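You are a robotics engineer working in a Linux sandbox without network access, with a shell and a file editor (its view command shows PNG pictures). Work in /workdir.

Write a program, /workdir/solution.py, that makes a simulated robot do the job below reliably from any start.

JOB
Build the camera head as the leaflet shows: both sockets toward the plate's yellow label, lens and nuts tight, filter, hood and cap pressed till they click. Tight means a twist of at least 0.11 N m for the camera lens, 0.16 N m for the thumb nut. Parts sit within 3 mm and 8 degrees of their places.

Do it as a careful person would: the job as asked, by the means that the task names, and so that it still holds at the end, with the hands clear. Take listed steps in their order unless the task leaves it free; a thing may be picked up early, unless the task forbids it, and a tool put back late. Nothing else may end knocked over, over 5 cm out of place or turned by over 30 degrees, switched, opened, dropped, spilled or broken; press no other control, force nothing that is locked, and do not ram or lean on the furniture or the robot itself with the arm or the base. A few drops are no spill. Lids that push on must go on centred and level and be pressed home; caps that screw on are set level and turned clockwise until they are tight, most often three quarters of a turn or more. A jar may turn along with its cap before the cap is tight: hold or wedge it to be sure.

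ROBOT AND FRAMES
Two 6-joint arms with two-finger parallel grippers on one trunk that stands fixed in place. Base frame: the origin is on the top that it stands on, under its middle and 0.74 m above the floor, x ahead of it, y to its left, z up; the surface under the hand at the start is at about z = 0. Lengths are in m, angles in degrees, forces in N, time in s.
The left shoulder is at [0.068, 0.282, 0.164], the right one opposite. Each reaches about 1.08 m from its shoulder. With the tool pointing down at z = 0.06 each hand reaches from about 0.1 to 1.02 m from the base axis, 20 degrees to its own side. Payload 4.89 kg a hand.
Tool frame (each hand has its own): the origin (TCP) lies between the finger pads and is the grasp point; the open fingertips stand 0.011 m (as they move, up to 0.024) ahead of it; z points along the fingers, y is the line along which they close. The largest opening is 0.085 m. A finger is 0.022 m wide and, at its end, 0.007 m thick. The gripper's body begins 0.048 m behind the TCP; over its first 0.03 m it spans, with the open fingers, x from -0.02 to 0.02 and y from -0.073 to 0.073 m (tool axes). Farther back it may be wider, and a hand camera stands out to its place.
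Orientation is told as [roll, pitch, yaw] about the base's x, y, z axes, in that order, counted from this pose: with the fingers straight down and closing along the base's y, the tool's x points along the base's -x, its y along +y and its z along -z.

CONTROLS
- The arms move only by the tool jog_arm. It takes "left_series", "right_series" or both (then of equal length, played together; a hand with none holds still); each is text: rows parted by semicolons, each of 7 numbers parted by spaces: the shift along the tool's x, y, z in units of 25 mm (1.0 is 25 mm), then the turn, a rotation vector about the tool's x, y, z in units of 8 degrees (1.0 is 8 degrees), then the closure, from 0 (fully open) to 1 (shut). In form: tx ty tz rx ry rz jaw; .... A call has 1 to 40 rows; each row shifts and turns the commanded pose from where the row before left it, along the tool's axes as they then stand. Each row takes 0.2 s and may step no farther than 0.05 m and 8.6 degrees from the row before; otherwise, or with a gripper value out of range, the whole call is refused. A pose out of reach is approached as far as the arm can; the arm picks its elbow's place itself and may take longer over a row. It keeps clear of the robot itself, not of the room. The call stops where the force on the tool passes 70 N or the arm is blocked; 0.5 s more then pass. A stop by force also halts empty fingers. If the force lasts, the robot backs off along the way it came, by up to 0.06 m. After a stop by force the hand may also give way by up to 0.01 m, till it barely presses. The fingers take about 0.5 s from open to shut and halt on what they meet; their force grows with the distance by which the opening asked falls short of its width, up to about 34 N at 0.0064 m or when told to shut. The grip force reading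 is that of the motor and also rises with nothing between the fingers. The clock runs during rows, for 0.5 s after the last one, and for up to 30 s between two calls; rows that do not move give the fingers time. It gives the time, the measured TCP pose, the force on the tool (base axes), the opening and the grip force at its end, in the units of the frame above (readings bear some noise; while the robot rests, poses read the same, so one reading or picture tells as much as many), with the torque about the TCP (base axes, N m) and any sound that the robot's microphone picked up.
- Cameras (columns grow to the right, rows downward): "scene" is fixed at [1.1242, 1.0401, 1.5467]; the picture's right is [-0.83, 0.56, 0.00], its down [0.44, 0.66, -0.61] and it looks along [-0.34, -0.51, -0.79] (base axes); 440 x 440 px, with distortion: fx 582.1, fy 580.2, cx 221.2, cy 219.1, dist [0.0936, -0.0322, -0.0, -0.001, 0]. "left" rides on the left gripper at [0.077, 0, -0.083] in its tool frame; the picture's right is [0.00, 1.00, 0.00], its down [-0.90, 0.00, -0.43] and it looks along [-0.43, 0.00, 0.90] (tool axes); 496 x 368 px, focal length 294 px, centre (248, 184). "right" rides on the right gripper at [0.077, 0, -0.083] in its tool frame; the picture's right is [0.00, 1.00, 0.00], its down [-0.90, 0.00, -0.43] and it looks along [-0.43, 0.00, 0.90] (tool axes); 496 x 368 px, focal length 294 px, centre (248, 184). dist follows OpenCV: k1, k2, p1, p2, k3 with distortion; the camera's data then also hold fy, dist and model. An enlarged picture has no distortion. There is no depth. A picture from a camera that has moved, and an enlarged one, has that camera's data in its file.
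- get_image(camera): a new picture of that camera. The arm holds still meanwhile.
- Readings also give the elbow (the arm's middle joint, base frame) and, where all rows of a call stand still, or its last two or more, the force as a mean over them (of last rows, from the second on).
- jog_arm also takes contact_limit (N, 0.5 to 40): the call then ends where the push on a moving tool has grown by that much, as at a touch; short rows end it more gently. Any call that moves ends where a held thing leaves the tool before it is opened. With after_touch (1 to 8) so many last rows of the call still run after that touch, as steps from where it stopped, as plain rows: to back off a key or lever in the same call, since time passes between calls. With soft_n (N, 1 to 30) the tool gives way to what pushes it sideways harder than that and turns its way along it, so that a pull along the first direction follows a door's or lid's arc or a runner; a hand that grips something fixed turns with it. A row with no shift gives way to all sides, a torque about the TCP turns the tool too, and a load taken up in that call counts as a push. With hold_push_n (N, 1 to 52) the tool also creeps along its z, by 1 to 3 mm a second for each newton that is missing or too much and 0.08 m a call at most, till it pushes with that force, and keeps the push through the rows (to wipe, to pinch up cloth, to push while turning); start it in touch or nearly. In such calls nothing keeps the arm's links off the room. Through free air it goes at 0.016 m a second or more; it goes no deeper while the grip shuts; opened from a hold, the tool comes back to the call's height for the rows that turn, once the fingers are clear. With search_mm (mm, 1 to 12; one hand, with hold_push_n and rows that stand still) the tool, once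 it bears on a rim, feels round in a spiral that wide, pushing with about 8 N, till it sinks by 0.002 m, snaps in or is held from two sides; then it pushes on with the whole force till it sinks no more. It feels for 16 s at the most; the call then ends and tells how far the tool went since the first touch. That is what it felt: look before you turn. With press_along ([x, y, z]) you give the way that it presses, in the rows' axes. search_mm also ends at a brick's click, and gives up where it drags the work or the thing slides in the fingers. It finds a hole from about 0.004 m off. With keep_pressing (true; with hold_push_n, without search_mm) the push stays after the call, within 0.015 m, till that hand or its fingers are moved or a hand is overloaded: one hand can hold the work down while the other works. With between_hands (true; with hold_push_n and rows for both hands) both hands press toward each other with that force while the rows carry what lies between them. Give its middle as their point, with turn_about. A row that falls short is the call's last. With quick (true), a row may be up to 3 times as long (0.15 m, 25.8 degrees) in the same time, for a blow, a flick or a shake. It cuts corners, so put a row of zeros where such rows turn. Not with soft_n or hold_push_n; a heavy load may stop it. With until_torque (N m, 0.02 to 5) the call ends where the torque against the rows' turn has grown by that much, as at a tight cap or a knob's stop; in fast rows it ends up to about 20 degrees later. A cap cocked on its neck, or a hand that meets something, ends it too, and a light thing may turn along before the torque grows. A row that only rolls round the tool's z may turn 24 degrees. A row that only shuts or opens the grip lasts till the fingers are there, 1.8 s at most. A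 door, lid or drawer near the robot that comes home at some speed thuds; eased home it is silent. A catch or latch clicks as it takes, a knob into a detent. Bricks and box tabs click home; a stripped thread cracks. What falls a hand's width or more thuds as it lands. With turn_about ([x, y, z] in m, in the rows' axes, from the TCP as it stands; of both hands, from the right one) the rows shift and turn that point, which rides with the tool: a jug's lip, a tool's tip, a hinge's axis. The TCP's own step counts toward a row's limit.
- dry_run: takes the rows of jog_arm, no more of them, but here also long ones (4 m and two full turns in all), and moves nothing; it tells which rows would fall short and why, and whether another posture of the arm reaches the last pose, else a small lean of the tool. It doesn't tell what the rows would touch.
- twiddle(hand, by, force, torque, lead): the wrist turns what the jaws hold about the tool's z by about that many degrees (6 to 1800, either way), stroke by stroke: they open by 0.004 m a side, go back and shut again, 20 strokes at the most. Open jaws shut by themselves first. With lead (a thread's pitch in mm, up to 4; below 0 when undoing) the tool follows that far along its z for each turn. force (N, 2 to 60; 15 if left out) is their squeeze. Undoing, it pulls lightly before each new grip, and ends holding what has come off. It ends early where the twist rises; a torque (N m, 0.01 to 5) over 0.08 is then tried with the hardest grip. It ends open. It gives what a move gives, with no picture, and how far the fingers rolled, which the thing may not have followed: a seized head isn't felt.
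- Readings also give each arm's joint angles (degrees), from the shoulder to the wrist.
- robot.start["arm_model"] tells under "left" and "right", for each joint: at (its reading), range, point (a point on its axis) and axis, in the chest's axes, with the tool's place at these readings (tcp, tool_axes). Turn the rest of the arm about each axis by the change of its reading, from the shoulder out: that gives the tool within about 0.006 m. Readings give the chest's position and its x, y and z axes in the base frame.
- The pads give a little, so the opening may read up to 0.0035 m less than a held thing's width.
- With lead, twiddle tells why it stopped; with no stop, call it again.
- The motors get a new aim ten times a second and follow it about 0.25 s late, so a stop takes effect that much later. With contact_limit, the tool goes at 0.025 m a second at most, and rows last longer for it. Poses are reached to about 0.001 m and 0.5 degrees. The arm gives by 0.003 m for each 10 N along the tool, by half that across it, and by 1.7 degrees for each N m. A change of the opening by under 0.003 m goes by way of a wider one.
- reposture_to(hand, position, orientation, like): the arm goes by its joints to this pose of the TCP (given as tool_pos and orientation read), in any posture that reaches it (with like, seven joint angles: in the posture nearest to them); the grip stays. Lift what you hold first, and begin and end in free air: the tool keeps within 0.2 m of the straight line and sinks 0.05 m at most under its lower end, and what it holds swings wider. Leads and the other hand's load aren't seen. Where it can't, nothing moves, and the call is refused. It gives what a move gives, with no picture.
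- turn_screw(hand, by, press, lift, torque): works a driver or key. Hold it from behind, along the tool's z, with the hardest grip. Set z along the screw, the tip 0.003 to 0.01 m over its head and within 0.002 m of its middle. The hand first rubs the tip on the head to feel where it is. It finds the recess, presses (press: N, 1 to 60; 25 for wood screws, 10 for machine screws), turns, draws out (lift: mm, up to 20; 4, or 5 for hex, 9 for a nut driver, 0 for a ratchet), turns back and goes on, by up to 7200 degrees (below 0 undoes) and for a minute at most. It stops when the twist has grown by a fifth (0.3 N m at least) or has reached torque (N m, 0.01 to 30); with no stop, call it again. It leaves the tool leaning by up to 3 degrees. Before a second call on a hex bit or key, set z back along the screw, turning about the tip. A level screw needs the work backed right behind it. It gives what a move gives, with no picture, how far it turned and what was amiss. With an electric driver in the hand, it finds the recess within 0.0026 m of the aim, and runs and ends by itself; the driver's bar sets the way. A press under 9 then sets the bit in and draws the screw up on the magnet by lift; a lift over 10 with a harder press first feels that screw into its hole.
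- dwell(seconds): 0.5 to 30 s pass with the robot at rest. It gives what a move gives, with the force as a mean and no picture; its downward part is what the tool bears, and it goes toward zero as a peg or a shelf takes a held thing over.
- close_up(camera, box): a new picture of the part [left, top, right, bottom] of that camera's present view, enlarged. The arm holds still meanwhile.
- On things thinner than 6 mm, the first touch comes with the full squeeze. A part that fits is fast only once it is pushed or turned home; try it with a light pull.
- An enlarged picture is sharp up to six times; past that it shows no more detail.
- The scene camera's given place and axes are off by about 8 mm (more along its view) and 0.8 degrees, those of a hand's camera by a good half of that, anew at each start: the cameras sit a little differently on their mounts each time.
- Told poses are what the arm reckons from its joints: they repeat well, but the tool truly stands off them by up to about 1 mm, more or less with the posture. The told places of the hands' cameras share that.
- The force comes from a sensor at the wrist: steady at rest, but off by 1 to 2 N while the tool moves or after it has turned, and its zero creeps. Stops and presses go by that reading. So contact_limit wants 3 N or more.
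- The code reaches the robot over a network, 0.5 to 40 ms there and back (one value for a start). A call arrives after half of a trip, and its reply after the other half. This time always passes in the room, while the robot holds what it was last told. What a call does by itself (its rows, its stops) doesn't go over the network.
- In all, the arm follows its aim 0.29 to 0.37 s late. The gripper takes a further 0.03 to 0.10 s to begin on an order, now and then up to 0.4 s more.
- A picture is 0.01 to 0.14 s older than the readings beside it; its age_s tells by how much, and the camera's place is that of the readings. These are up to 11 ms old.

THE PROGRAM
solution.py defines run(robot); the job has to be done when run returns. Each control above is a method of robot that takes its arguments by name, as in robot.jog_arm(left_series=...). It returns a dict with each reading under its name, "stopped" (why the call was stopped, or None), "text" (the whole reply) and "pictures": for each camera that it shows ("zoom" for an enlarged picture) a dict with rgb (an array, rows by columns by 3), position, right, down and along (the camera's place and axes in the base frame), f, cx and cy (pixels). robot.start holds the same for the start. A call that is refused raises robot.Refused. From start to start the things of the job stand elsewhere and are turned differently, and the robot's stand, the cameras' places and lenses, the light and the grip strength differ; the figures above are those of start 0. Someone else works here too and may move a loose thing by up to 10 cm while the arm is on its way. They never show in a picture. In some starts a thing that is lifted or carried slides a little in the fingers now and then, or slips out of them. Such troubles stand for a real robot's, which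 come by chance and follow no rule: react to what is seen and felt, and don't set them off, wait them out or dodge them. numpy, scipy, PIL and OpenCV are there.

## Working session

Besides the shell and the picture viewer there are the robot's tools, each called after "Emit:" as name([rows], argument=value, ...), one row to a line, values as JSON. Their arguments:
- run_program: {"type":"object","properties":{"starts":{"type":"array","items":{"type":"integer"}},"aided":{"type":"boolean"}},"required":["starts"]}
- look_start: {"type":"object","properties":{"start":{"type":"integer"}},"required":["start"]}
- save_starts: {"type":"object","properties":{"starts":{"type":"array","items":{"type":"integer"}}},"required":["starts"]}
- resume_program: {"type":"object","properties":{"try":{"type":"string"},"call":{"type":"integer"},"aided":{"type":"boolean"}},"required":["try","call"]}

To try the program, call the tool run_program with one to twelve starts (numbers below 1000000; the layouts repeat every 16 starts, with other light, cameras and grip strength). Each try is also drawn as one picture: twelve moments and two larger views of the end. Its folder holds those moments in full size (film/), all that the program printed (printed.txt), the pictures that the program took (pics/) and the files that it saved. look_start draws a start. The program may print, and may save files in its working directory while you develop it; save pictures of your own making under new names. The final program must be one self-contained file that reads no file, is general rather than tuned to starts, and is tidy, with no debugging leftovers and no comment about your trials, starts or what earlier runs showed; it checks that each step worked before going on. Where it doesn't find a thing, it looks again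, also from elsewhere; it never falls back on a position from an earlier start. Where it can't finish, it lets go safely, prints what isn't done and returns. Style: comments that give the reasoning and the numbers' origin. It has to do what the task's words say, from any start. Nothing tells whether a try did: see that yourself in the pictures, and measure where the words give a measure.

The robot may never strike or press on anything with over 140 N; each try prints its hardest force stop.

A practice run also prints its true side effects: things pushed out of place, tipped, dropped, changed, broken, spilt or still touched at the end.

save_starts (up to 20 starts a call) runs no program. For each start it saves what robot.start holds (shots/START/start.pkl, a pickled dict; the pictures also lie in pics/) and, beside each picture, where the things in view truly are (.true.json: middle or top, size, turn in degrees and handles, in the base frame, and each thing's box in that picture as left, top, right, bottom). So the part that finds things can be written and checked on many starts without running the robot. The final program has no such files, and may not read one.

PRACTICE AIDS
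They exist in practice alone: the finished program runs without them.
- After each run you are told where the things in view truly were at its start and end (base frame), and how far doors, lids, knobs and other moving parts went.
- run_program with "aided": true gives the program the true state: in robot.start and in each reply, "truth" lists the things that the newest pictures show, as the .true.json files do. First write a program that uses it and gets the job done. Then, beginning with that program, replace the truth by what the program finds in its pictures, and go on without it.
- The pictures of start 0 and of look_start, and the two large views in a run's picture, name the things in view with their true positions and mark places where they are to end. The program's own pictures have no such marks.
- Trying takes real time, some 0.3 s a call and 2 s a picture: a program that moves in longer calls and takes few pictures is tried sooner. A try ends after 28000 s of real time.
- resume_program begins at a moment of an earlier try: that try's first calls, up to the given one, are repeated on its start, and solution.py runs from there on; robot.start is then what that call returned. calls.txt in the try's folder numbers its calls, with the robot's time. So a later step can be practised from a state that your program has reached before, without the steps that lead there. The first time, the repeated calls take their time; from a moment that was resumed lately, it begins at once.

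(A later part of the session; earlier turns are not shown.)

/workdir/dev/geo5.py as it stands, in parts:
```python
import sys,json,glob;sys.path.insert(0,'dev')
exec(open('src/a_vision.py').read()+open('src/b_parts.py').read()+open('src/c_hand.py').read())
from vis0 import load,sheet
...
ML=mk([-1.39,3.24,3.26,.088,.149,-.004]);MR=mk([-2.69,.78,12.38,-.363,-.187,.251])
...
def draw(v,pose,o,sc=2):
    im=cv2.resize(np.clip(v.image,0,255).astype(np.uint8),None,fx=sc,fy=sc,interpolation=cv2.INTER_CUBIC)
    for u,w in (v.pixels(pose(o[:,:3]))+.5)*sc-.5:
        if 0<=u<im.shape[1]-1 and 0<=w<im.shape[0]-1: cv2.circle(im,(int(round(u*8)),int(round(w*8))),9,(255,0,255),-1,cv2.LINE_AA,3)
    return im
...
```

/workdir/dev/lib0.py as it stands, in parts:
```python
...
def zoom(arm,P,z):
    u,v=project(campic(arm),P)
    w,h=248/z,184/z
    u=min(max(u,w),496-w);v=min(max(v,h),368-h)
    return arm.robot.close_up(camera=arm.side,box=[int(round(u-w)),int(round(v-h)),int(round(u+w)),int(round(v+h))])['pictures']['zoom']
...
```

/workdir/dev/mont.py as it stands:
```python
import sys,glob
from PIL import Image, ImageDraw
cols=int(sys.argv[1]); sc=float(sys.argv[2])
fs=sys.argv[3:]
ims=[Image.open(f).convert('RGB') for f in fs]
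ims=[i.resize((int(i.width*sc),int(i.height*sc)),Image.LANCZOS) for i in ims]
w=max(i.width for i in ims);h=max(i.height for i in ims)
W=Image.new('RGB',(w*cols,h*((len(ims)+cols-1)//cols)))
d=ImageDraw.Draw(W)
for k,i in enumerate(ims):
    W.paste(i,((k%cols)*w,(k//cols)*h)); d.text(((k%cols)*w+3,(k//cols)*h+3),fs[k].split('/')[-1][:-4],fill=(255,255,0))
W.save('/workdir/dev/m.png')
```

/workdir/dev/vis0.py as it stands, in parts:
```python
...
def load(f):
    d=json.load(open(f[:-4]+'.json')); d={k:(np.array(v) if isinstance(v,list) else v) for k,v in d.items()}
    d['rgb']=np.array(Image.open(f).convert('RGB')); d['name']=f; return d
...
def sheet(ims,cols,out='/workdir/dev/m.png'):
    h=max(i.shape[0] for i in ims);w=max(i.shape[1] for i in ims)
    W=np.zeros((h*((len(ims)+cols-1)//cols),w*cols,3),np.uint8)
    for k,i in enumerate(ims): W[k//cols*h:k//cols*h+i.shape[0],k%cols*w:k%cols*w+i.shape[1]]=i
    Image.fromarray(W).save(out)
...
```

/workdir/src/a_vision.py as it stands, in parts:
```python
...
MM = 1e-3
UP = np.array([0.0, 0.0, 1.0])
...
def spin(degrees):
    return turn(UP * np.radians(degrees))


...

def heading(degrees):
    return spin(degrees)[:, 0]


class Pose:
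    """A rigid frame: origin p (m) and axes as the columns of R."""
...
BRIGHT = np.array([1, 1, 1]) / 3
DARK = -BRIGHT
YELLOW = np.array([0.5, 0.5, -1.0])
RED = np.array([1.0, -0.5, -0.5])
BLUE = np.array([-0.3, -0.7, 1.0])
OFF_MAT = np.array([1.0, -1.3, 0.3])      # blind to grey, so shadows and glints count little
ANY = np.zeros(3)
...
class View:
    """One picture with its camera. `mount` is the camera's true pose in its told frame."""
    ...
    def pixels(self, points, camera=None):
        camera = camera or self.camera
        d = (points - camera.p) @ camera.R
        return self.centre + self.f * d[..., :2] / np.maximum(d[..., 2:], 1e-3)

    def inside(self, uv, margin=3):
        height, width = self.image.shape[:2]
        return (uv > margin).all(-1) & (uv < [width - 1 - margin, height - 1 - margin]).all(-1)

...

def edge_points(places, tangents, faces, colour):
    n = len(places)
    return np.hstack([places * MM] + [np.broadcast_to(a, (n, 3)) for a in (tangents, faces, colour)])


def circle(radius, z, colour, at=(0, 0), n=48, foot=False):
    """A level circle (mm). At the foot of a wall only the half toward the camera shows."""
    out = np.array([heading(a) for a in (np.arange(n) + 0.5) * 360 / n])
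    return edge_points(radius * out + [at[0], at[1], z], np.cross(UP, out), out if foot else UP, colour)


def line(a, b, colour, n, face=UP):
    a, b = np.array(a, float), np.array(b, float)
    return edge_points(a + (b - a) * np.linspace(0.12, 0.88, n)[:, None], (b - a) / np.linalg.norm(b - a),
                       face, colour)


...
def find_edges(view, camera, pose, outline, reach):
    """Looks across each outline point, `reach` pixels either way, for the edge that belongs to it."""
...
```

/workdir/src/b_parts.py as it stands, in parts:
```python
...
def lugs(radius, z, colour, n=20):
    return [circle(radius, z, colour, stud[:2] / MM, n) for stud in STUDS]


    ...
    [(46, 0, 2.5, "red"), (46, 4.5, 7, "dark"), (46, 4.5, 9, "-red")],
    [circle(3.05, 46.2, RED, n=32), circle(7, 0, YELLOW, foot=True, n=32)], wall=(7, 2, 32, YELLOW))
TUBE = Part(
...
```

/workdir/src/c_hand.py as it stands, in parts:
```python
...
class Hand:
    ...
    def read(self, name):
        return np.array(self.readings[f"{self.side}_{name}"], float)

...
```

```bash
cd /workdir; cut -c1-300 runs/011_start14/printed.txt
```

```text
dict_keys(['stopped', 'text', 't', 'left_tool_pos', 'left_orientation', 'left_ft_force', 'left_torque', 'left_opening', 'left_finger_force', 'left_joint angles', 'left_elbow', 'right_tool_pos', 'right_orientation', 'right_ft_force', 'right_torque', 'right_opening', 'right_finger_force', 'right_joint
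[5] at: t=365.9 p=[551.8, 144.7, 162.5] o=[0.4, 0.1, 149.7] F=[-5.9, -0.3, 18.7] M=[-0.33, 0.27, -0.03] w=35.3 g=4.2 
[ 15.3  13.    0.  103.3 116.2  89.5 165. ]
[6] stroke: t=377.7 p=[551.8, 145.8, 152.5] o=[0.0, -0.2, 150.0] F=[-0.2, -0.2, -0.5] M=[0.03, -0.01, 0.0] w=33.3 g=0.0 
[ 15.4  13.7   0.  103.9 117.4  90.  165.4]
   truth [([0.539, 0.4, 0.007], 60.0, 0, [0.0, 0.014]), ([0.65, 0.322, 0.007], 93.0, 0, [0.0, 0.014]), ([0.587, 0.35, 0.007], 91.0, 0, [0.0, 0.014])]
[8] stroke: t=381.1 p=[552.0, 145.4, 155.2] o=[-0.2, 0.0, -75.6] F=[-5.6, -6.0, 1.6] M=[0.73, -0.72, 0.28] w=0.0 g=16.2 stopped in row 13 (left hand): the held thing left the tool; the commanded pose is now the measured one
[ 15.4  13.5   0.  103.8 117.1  89.9 -60.2]
   truth [([0.539, 0.4, 0.007], 60.0, 0, [0.0, 0.014]), ([0.65, 0.322, 0.007], 93.0, 0, [0.0, 0.014]), ([0.587, 0.35, 0.007], 91.0, 0, [0.0, 0.014])]
[10] twiddle: t=383.2 p=[552.1, 145.5, 155.2] o=[-0.2, 0.0, -74.5] F=[-5.5, -6.9, 0.1] M=[0.87, -0.67, 0.24] w=0.0 g=16.6 fingers rolled: 0.0 | strokes: 0 | stopped: the jaws are shut, and hold nothing
{'stopped': 'the jaws are shut, and hold nothing', 't': 383.2, 'fingers rolled': 0.0, 'strokes': 0, 'pictures': {}}
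[11] open: t=384.8 p=[552.1, 145.5, 155.1] o=[-0.2, 0.0, -74.5] F=[-5.0, -7.0, 0.2] M=[0.88, -0.61, 0.24] w=34.7 g=0.1 
   truth [([0.539, 0.4, 0.007], 60.0, 0, [0.0, 0.014]), ([0.65, 0.322, 0.007], 93.0, 0, [0.0, 0.014]), ([0.587, 0.35, 0.007], 91.0, 0, [0.0, 0.014])]
   truth [([0.512, 0.097, 0.065], 81.0, 0, [0.0, 0.131])]
hood search 0.99 fit [ 6.3161e+02 -2.3228e+02 -7.0000e-02] -0.0 0.58 moved [-0.4 -0.3 -0.1]
[18] down: t=392.9 p=[631.5, -232.5, 42.0] o=[-0.1, -0.3, -0.3] F=[2.4, 2.9, 1.3] M=[-0.35, 0.34, 0.1] w=57.1 g=0.1 
[19] shut: t=394.5 p=[631.6, -232.6, 42.0] o=[-0.1, -0.4, -0.3] F=[2.9, 2.8, 1.8] M=[-0.37, 0.4, 0.1] w=42.9 g=21.5 
   inhand hood [ 0.37  0.51 -0.32] [-0.09  0.27 -0.  ] 0.42 held [ 0.29  0.4  42.07]
[21] lift: t=396.4 p=[631.7, -232.3, 220.2] o=[-0.2, 0.1, 0.2] F=[3.0, 2.9, 0.8] M=[-0.35, 0.42, 0.08] w=42.9 g=21.8 
   measure hood [-1.45 -0.02  0.04  0.23  6.6  -0.  ] 0.26 told-pose [ 0.08  0.64 -0.76]
[24] over: t=401.1 p=[511.9, 97.7, 163.6] o=[0.1, 0.1, -9.5] F=[2.4, 2.6, 1.3] M=[-0.31, 0.34, 0.09] w=42.9 g=21.9 
   aim [512.4  97.4 156.1]
[26] lower: t=403.4 p=[512.6, 97.3, 151.8] o=[0.0, 0.1, -9.5] F=[-0.3, 0.2, -0.5] M=[-0.02, 0.0, 0.0] w=42.9 g=21.5 heard: snap | stopped in row 9 (right hand): the force on the tool changed by as much as was asked; the commanded pose now lies on the row's line, as far along as the tool got
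   foot over seat [ 0.21 -0.13 -4.27]
   truth [([0.513, 0.097, 0.126], 105.0, 0, [0.11, 0.142])]
[28] press: t=404.4 p=[512.5, 97.3, 151.8] o=[0.0, 0.0, -9.5] F=[-0.9, 0.1, 1.9] M=[-0.06, -0.02, 0.0] w=42.9 g=22.0 
   truth [([0.513, 0.097, 0.126], 105.0, 0, [0.109, 0.142])]
[30] press: t=405.5 p=[512.4, 97.4, 151.7] o=[0.0, 0.0, -9.5] F=[-1.6, -0.5, 5.8] M=[-0.07, 0.0, -0.01] w=42.9 g=21.4 
   truth [([0.513, 0.097, 0.126], 105.0, 0, [0.109, 0.142])]
[32] press: t=406.5 p=[512.4, 97.6, 151.6] o=[0.1, 0.0, -9.5] F=[-1.8, -1.2, 10.3] M=[-0.03, 0.02, 0.01] w=42.9 g=21.2 
   truth [([0.513, 0.097, 0.126], 105.0, 0, [0.109, 0.142])]
[34] press: t=407.6 p=[512.7, 97.5, 150.8] o=[0.2, -0.1, -9.5] F=[-1.8, -1.3, 13.0] M=[-0.05, 0.03, 0.04] w=42.9 g=22.3 
   truth [([0.513, 0.097, 0.126], 105.0, 0, [0.109, 0.142])]
[36] open: t=409.5 p=[512.6, 97.4, 150.8] o=[0.2, 0.0, -9.5] F=[-0.2, 0.3, -0.6] M=[-0.04, -0.03, 0.0] w=52.8 g=0.0 
   truth [([0.512, 0.097, 0.126], 105.0, 0, [0.11, 0.142])]
cap search 0.98 fit [ 6.0212e+02 -1.2590e+02  1.0000e-02] -0.0 0.27 moved [-1.9  0.1  0. ]
[42] down: t=416.3 p=[602.2, -125.1, 23.1] o=[-0.2, 0.0, 0.2] F=[0.1, 0.2, -0.3] M=[-0.01, 0.01, 0.02] w=64.7 g=0.1 
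[43] shut: t=417.9 p=[602.2, -125.1, 23.0] o=[-0.1, 0.0, 0.0] F=[0.5, -0.2, -0.1] M=[0.04, 0.07, 0.02] w=50.8 g=21.4 
   inhand cap [0.6  1.53 1.23] [ 0.27 -1.84  0.  ] 0.49 held [ 0.08 -0.76 22.99]
[45] lift: t=420.0 p=[602.4, -125.8, 220.0] o=[-0.1, 0.0, 0.0] F=[0.7, 0.6, -0.7] M=[-0.09, 0.1, 0.0] w=50.8 g=21.8 
   measure cap [-1.53  0.72 -2.12  0.14 -6.68  0.  ] 0.39 told-pose [-0.09  0.5  -0.48]
[48] over: t=424.0 p=[512.2, 98.2, 172.8] o=[0.1, -0.1, -9.3] F=[-0.1, -0.3, -0.4] M=[0.05, -0.01, 0.02] w=50.8 g=21.4 
   aim [512.4  98.6 165. ]
[50] lower: t=426.1 p=[512.4, 98.0, 161.5] o=[0.1, -0.1, -9.8] F=[-0.6, -0.2, -0.1] M=[-0.02, -0.07, -0.01] w=50.8 g=21.5 stopped in row 8 (right hand): the force on the tool changed by as much as was asked; the commanded pose now lies on the row's line, as far along as the tool got
   foot over seat [ 0.02 -0.61 -3.49]
   truth [([0.514, 0.098, 0.145], 62.0, 5, [0.136, 0.154])]
[52] press: t=427.2 p=[512.3, 97.8, 160.8] o=[0.0, 0.0, -9.8] F=[-0.6, -0.8, 1.4] M=[-0.01, 0.0, 0.0] w=50.8 g=21.2 
   truth [([0.514, 0.098, 0.145], 62.0, 5, [0.136, 0.153])]
[54] press: t=428.2 p=[512.5, 97.9, 158.9] o=[0.1, -0.2, -9.8] F=[-0.9, -0.7, 2.4] M=[-0.03, -0.09, -0.02] w=50.8 g=21.4 
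   truth [([0.514, 0.098, 0.143], 63.0, 6, [0.133, 0.152])]
[56] press: t=429.3 p=[512.6, 98.3, 157.5] o=[0.2, -0.2, -9.8] F=[-1.0, -0.7, 3.6] M=[0.0, -0.07, 0.0] w=50.5 g=21.4 
   truth [([0.514, 0.098, 0.141], 63.0, 2, [0.134, 0.148])]
[58] press: t=430.4 p=[512.8, 98.4, 157.3] o=[0.2, -0.2, -9.8] F=[-1.7, -1.3, 6.2] M=[0.01, -0.1, -0.01] w=50.5 g=21.6 
   truth [([0.514, 0.098, 0.141], 63.0, 1, [0.134, 0.148])]
[60] open: t=432.2 p=[512.8, 98.4, 157.5] o=[0.2, -0.3, -9.8] F=[-0.5, -0.4, 0.0] M=[0.06, -0.07, 0.01] w=61.1 g=0.1 
   truth [([0.513, 0.097, 0.141], 70.0, 0, [0.135, 0.147])]
```

View /workdir/runs/011_start14/film.png

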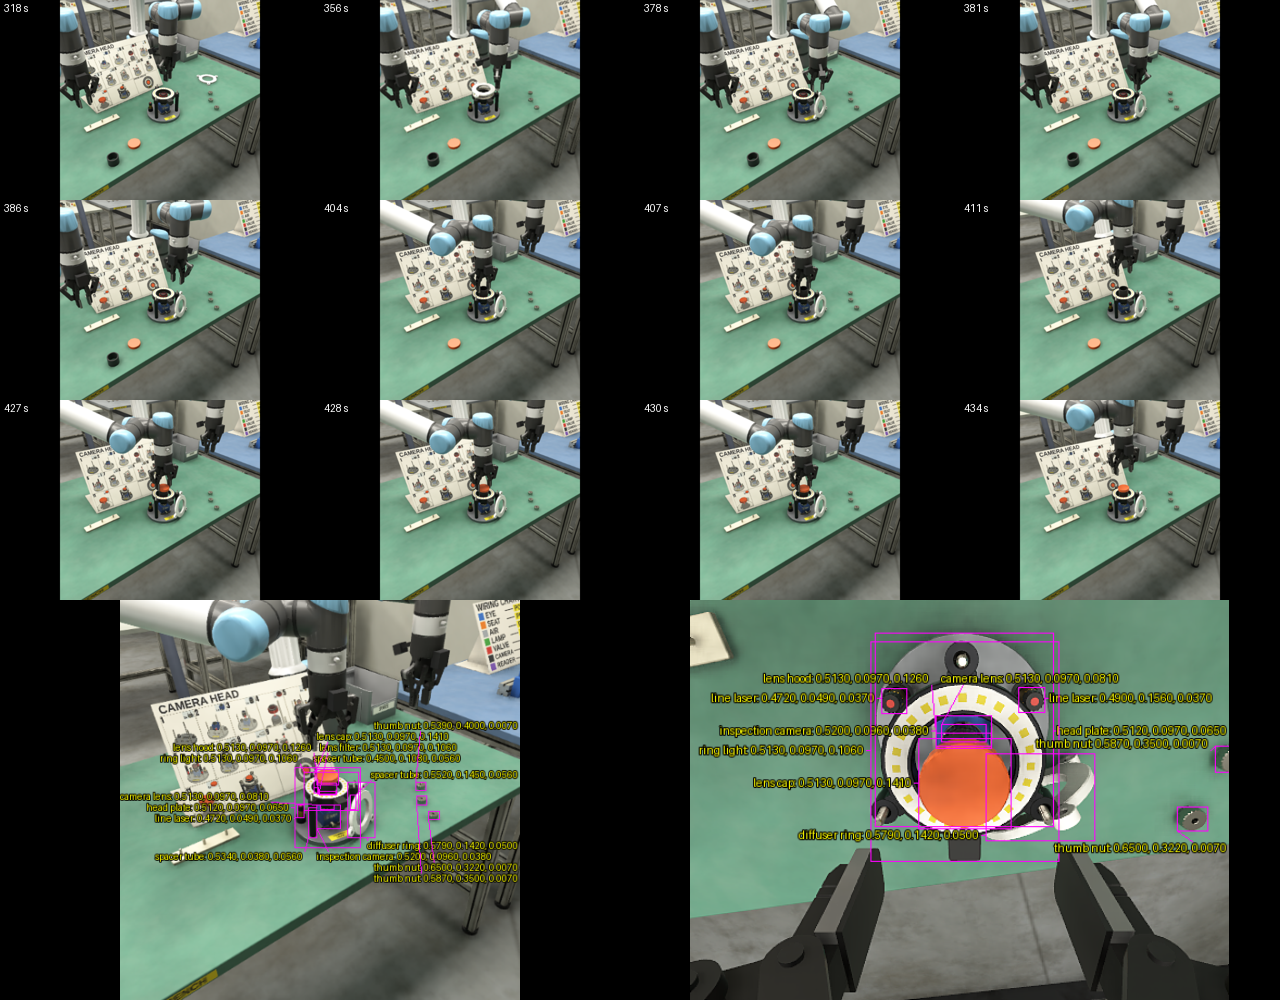

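```bash
cd /workdir && for r in 009 010 011; do echo $r; sed -n '50,60p;140,180p' runs/${r}_start14/calls.txt | awk '{printf "%s:%s:%s ",$1,$2,substr($4,1,3)}'; echo; done
```

```text
009
50:175.0:jog 51:176.5:jog 52:178.3:jog 53:180.2:jog 54:180.2:get 55:180.2:clo 56:182.6:jog 57:182.7:get 58:184.1:jog 59:184.1:get 60:186.2:jog 140:310.1:clo 141:310.1:get 142:315.7:jog 143:315.7:get 144:317.0:jog 145:318.2:jog 146:318.2:get 147:322.1:jog 148:322.1:clo 149:324.0:jog 150:325.7:jog 151:325.7:clo 152:327.5:jog 153:329.0:dwe 154:329.1:clo 155:329.1:get 156:332.9:jog 157:332.9:clo 158:333.0:get 159:335.3:jog 160:335.4:get 161:337.2:jog 162:338.4:jog 163:338.4:get 164:341.5:jog 165:341.5:clo 166:343.4:jog 167:345.0:jog 168:345.0:clo 169:346.9:jog 170:350.1:jog 171:350.1:clo 172:350.1:clo 173:351.2:jog 174:351.2:get 
010
50:175.0:jog 51:176.5:jog 52:178.3:jog 53:180.2:jog 54:180.2:get 55:180.2:clo 56:182.6:jog 57:182.7:get 58:184.1:jog 59:184.1:get 60:186.2:jog 140:310.1:clo 141:310.1:get 142:315.7:jog 143:315.7:get 144:317.0:jog 145:318.2:jog 146:318.2:get 147:318.2:get 148:318.3:get 149:322.1:jog 150:322.1:clo 151:324.1:jog 152:325.8:jog 153:325.8:clo 154:327.6:jog 155:331.5:jog 156:331.5:clo 157:333.0:jog 158:336.0:jog 159:337.9:jog 160:339.1:jog 161:339.1:get 162:342.1:jog 163:342.2:clo 164:344.0:jog 165:345.7:jog 166:345.7:clo 167:347.6:jog 168:352.2:jog 169:352.2:clo 170:353.2:jog 171:354.9:jog 172:354.9:get 173:356.7:jog 174:356.7:get 175:399.1:twi 176:400.3:jog 177:401.6:jog 178:401.6:get 179:401.6:get 
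011
50:175.0:jog 51:176.5:jog 52:178.3:jog 53:180.2:jog 54:180.2:get 55:180.2:clo 56:182.6:jog 57:182.7:get 58:184.1:jog 59:184.1:get 60:186.2:jog 140:310.1:clo 141:310.1:get 142:315.7:jog 143:315.7:get 144:317.0:jog 145:318.2:jog 146:318.2:get 147:318.2:get 148:318.3:get 149:322.1:jog 150:322.1:clo 151:324.1:jog 152:325.8:jog 153:325.8:clo 154:327.6:jog 155:331.5:jog 156:331.5:clo 157:333.0:jog 158:334.8:jog 159:336.7:jog 160:337.9:jog 161:337.9:get 162:341.0:jog 163:341.0:clo 164:342.9:jog 165:344.5:jog 166:344.5:clo 167:346.4:jog 168:351.0:jog 169:351.0:clo 170:352.0:jog 171:354.0:jog 172:354.1:get 173:355.9:jog 174:356.0:get 175:358.1:twi 176:359.7:jog 177:361.0:jog 178:361.0:get 179:361.0:get 180:364.5:jog 
```

```bash
cd /workdir && ls runs/011_start14/pics/*zoom.png | tr '\n' ' '; python3 dev/mont.py 4 0.75 $(ls runs/011_start14/pics/*zoom.png | tail -10)
```

```text
runs/011_start14/pics/222_zoom.png runs/011_start14/pics/225_zoom.png runs/011_start14/pics/228_zoom.png runs/011_start14/pics/230_zoom.png runs/011_start14/pics/244_zoom.png runs/011_start14/pics/246_zoom.png runs/011_start14/pics/249_zoom.png runs/011_start14/pics/252_zoom.png runs/011_start14/pics/254_zoom.png runs/011_start14/pics/268_zoom.png 
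```

View /workdir/dev/m.png

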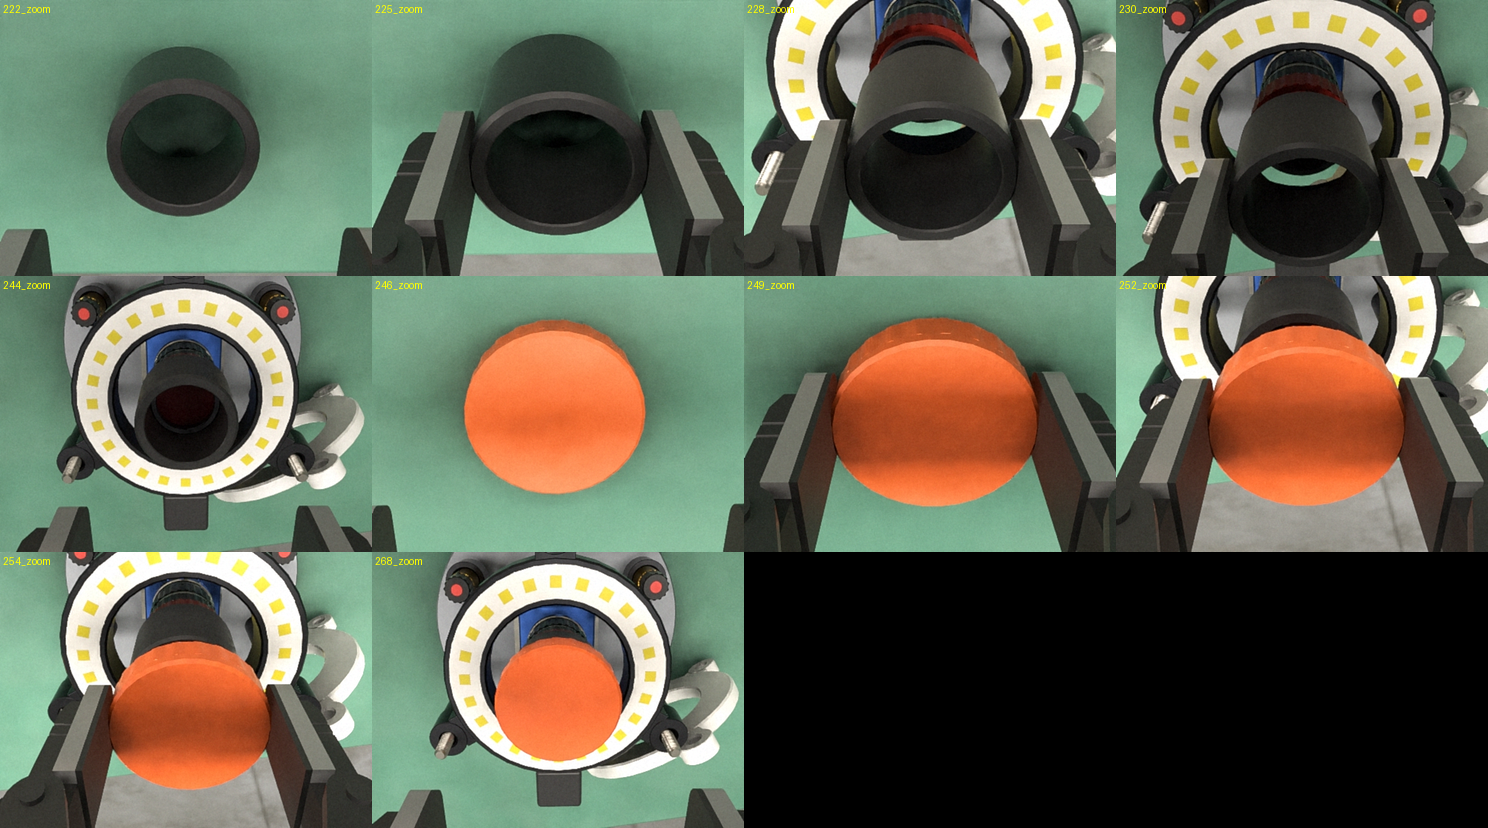

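```bash
cd /workdir && cat > dev/geo7.py <<'EOF'
import sys,json,glob,time;sys.path.insert(0,'dev')
exec(open('dev/geo5.py').read().split("if __name__")[0])
POS={'lens':[.4927,-.1266],'filter':[.4771,-.2258],'hood':[.6316,-.2323],'cap':[.604,-.1259],'laser':[.5695,.2279],'laser2':[.516,.239],'nut':[.5392,.4018],'tube':[.4001,-.224],'camera':[.47686,-.04281]}
def views(name,minscale=2.5):
    out=[]
    for f in sorted(glob.glob('runs/00[4567]_start14/pics/*zoom.png')):
        d=json.load(open(f[:-4]+'.json'))
        if d['position'][2]>1: continue
        p=load(f)
        M=MR if POS[name][1]<0.1 else ML
        v=View(p,np.ones(3),M)
        c=np.array([*POS[name],0.015])
        sc=v.f*MM/np.linalg.norm(c-v.camera.p)
        if v.inside(v.pixels(c),90) and sc>minscale: v.name=f;v.sc=sc;out.append(v)
    return out
if __name__=='__main__':
    for n in POS:
        print(n,[(v.name[5:8]+'/'+v.name[-12:-9],round(v.sc,1),((v.camera.p-[*POS[n],0])/MM).round().astype(int).tolist()) for v in views(n)])
EOF
python3 dev/geo7.py
```

```text
lens [('005/096', np.float64(5.4), [-14, -4, 231]), ('005/101', np.float64(4.7), [3, -204, 162]), ('007/038', np.float64(5.9), [-20, -4, 255]), ('007/041', np.float64(5.9), [3, -72, 164]), ('007/044', np.float64(5.9), [-37, 60, 164])]
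filter [('005/106', np.float64(7.3), [-14, -2, 215]), ('005/111', np.float64(6.0), [3, -204, 147]), ('007/046', np.float64(6.9), [-22, -3, 239]), ('007/049', np.float64(7.0), [2, -71, 149]), ('007/052', np.float64(7.0), [-38, 60, 149])]
hood [('005/116', np.float64(5.6), [-14, -2, 223]), ('005/120', np.float64(4.7), [3, -203, 157]), ('007/054', np.float64(6.1), [-21, -3, 248]), ('007/057', np.float64(6.1), [3, -72, 157]), ('007/060', np.float64(6.1), [-37, 60, 157])]
cap [('005/125', np.float64(5.9), [-15, -3, 214]), ('005/130', np.float64(4.8), [3, -204, 146]), ('007/062', np.float64(5.5), [-21, -3, 237]), ('007/065', np.float64(5.5), [2, -71, 149]), ('007/068', np.float64(5.6), [-38, 59, 147])]
laser [('005/074', np.float64(5.2), [-17, -2, 240]), ('005/079', np.float64(5.3), [-2, 188, 134])]
laser2 [('004/017', np.float64(2.5), [658, -650, 638])]
nut [('005/065', np.float64(8.3), [-17, -2, 225]), ('005/069', np.float64(8.2), [-163, 92, 118])]
tube [('005/134', np.float64(3.0), [-15, -3, 257]), ('005/139', np.float64(2.7), [3, -204, 192]), ('007/070', np.float64(2.9), [-21, -3, 282]), ('007/073', np.float64(2.9), [4, -71, 231]), ('007/075', np.float64(2.9), [-38, 60, 231])]
camera [('005/086', np.float64(4.7), [-9, -2, 231]), ('005/091', np.float64(4.1), [10, -203, 164]), ('007/030', np.float64(4.2), [-14, -3, 255]), ('007/033', np.float64(4.1), [10, -69, 166]), ('007/036', np.float64(4.1), [-30, 62, 166])]
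```

```bash
cd /workdir && python3 dev/mont.py 4 0.75 runs/005_start14/pics/{101,111,120,130,079,069,139,091}_zoom.png runs/007_start14/pics/{041,049,057,065}_zoom.png
```

```text
(no output)
```

View /workdir/dev/m.png

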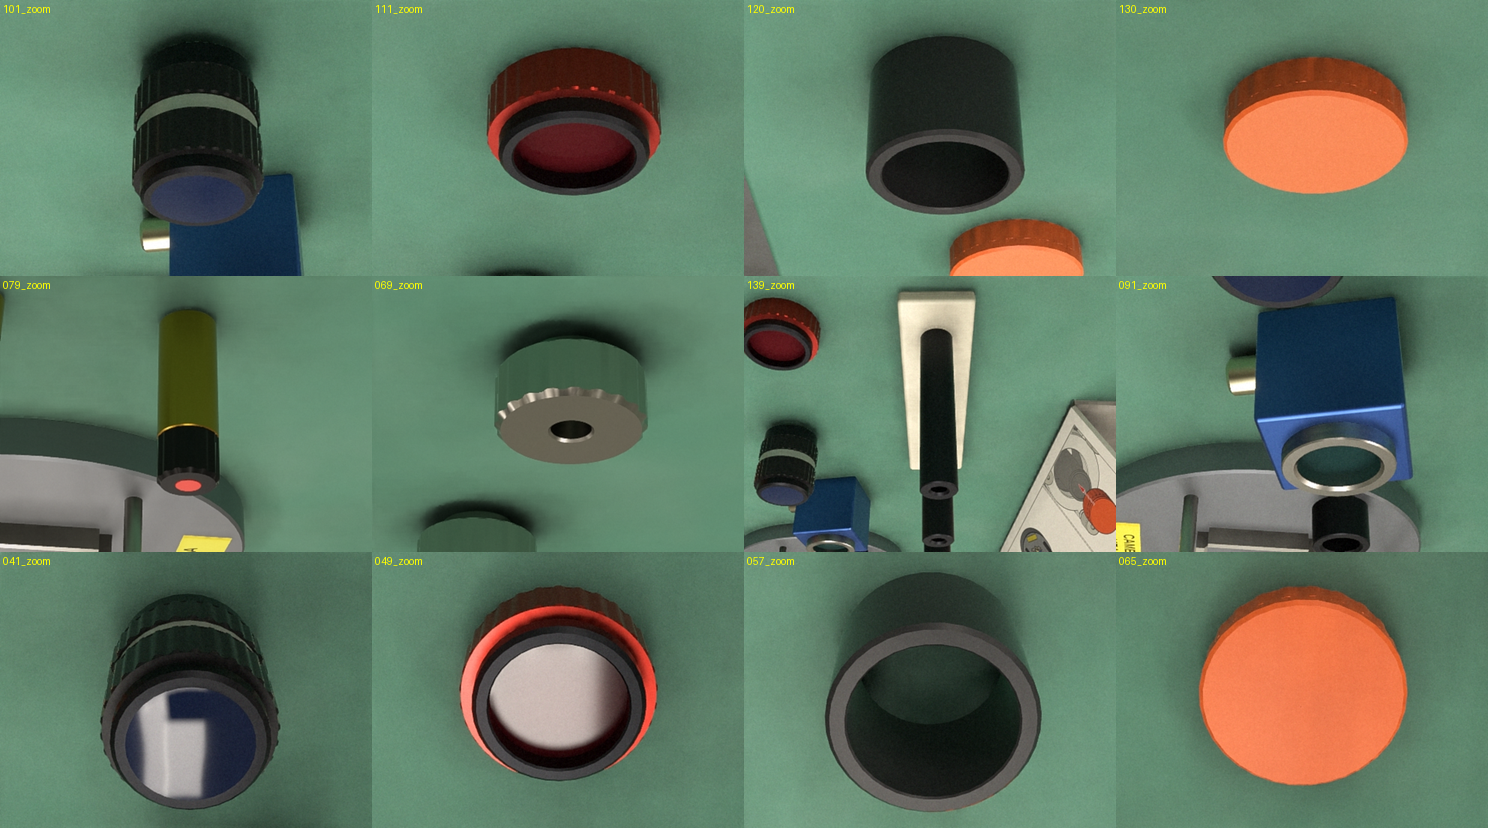

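```bash
cd /workdir && python3 - <<'EOF'
s=open('src/a_vision.py').read()
old=s[s.index('def circle('):s.index('def line(')]
new='''def circle(radius, z, colour, half=0, at=(0, 0), n=48):
    """A level circle (mm); `half` keeps only the side NEAR to the camera or FAR from it."""
    out = np.array([heading(a) for a in (np.arange(n) + 0.5) * 360 / n])
    return edge_points(radius * out + [at[0], at[1], z], np.cross(UP, out), half * out if half else UP, colour)


'''
s=s.replace(old,new).replace('''

def edge_points(''','''
NEAR, FAR = 1, -1


def edge_points(''')
s=s.replace('''def heading(degrees):
    return spin(degrees)[:, 0]''','''def heading(degrees):
    return np.array([np.cos(np.radians(degrees)), np.sin(np.radians(degrees)), 0.0])''')
open('src/a_vision.py','w').write(s)
s=open('src/b_parts.py').read()
s=s.replace('foot=True','NEAR').replace('colour, stud[:2] / MM, n)','colour, at=stud[:2] / MM, n=n)')
open('src/b_parts.py','w').write(s)
EOF
cat > dev/geo8.py <<'EOF'
exec(open('dev/geo7.py').read().split("if __name__=='__main__':\n    for n")[0])
A='runs/008_start14/pics/';B='runs/009_start14/pics/';C='runs/011_start14/pics/'
EXTRA={'lens':[A+'021',A+'025'],'filter':[A+'046',A+'050'],'hood':[C+'222',C+'225'],'cap':[C+'246',C+'249'],'laser':[B+'073',B+'077'],'nut':[B+'185',B+'188'],'tube':[B+'102',B+'105']}
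ARCS={
'lens':[(15.4,44.2,DARK,FAR),(12.5,45,BLUE,0),(17,25.5,-BRIGHT,NEAR),(17.5,21,BRIGHT,NEAR),(14.5,45,BRIGHT,NEAR)],
'filter':[(19.3,0.5,RED,NEAR),(16.5,15.3,DARK,FAR),(16.7,11,-RED,NEAR),(13.85,15.8,RED,NEAR),(19,10.8,BRIGHT,NEAR)],
'hood':[(21.45,31,DARK,FAR),(21.5,0.5,DARK,NEAR),(17.4,31.8,DARK,0),(21.4,31,BRIGHT,NEAR)],
'cap':[(25.2,11.3,RED,FAR),(25.4,0.5,RED,NEAR),(24.5,12,BRIGHT,NEAR)],
'laser':[(3.05,46.2,RED,0),(7,0.3,YELLOW,NEAR),(7.3,45.3,DARK,FAR),(7.3,34,-YELLOW,NEAR)],
'nut':[(11.55,14,OFF_MAT,FAR),(3.75,14,DARK,NEAR),(3.75,14,ANY,FAR),(11.55,14,OFF_MAT,NEAR)],
'tube':[(8,82.5,ANY,FAR),(8,82.5,BRIGHT,NEAR),(4.4,83,DARK,0),(8,0.5,DARK,NEAR)],
}
def run(name):
    vs=views(name);M=MR if POS[name][1]<.1 else ML
    for f in EXTRA[name]:
        v=View(load(f+'_zoom.png'),np.ones(3),M);vs.append(v)
    for v in vs: v.image*=1.0
    arcs=ARCS[name];z0=0.008 if name=='tube' else 0
    x=np.r_[np.zeros(4),np.array([a[:2] for a in arcs]).ravel()]
    def P(x,k): return Pose([POS[name][0]+(x[0]+(x[2] if k==len(vs)-1 else 0))*MM,POS[name][1]+(x[1]+(x[3] if k==len(vs)-1 else 0))*MM,z0])
    def O(x): return np.vstack([circle(x[4+2*i],x[5+2*i],a[2],a[3]) for i,a in enumerate(arcs)])
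    x0=x.copy()
    for reach in (1.5,1,1,.6,.4,.4):
        obs=[]
        for k,v in enumerate(vs):
            sc=v.f*MM/np.linalg.norm(P(x,k).p-v.camera.p)
            obs.append(find_edges(v,v.camera,P(x,k),O(x),max(2,reach*sc))+(sc,))
        def res(x):
            o=O(x)
            return np.concatenate([((v.pixels(P(x,k)(o[:,:3]))-ob[0])*ob[1]).sum(1)[ob[3]]/ob[4] for k,(v,ob) in enumerate(zip(vs,obs))]+[(x-x0)*0.1])
        x=least_squares(res,x,loss='cauchy',f_scale=reach/5,max_nfev=10).x
    print(name,x[:4].round(2))
    o=O(x);good=np.zeros(len(o));exp=np.zeros(len(o));gl=0
    for k,(v,ob) in enumerate(zip(vs,obs)):
        r=((v.pixels(P(x,k)(o[:,:3]))-ob[0])*ob[1]).sum(1)/ob[4]
        g=ob[3]&(abs(r)<.25);good+=g;exp+=ob[2]
    for i,a in enumerate(arcs):
        sl=slice(48*i,48*i+48)
        print('   ',x[4+2*i:6+2*i].round(2),a[3],'share',round(good[sl].sum()/exp[sl].sum(),2),'inhand',round(g[sl].sum()/ob[2][sl].sum(),2))
    out=[]
    for k in (1,len(vs)-1):
        out.append(draw(vs[k],P(x,k),o[obs[k][2]],0.75))
    return out
out=[]
for n in (sys.argv[1:] or ARCS): out+=run(n)
sheet(out,4)
EOF
python3 dev/geo8.py
```

```text
lens [ 0.09 -0.01  0.    0.73]
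    [15.43 43.93] -1 share 0.79 inhand 0.89
    [12.49 45.05] 0 share 0.7 inhand 0.65
    [17.6  27.13] 1 share 0.82 inhand 0.9
    [16.85 22.26] 1 share 0.83 inhand 0.95
    [14.58 45.16] 1 share 0.63 inhand 0.38
filter [ 0.24 -0.2   0.19  0.88]
    [19.39 -0.32] 1 share 0.87 inhand 1.0
    [16.62 14.7 ] -1 share 0.75 inhand 0.96
    [16.85 10.86] 1 share 0.79 inhand 1.0
    [13.64 15.26] 1 share 0.83 inhand 0.86
    [19.3  10.59] 1 share 0.71 inhand 0.45
hood [ 0.25 -0.01  0.31  0.59]
    [21.48 30.61] -1 share 0.89 inhand 0.83
    [21.51 -0.16] 1 share 0.73 inhand 0.89
    [17.55 31.66] 0 share 0.74 inhand 0.44
    [21.57 30.55] 1 share 0.41 inhand 0.84
cap [-0.42 -0.17  0.75  2.04]
    [25.48 10.89] -1 share 0.74 inhand 0.31
    [25.46  0.03] 1 share 0.7 inhand 0.89
    [24.6  11.96] 1 share 0.51 inhand 0.26
laser [-0.24  0.05  0.    0.76]
    [ 3.1  46.23] 0 share 0.87 inhand 0.9
    [7.45 1.06] 1 share 0.72 inhand 0.41
    [ 6.86 45.69] -1 share 0.57 inhand 0.92
    [ 7.15 34.15] 1 share 0.74 inhand 0.64
nut [-0.32 -0.13  0.47  0.52]
    [11.59 14.35] -1 share 0.81 inhand 0.46
    [ 3.7  14.53] 1 share 0.93 inhand 0.92
    [ 3.77 13.61] -1 share 0.84 inhand 0.79
    [11.53 12.86] 1 share 0.47 inhand 0.14
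tube [-0.   -0.01  0.24  0.08]
    [ 7.9  82.45] -1 share 0.84 inhand 0.73
    [ 7.55 82.52] 1 share 0.73 inhand 0.91
    [ 4.42 82.72] 0 share 0.85 inhand 0.96
    [7.99 0.04] 1 share 0.9 inhand 0.86
```

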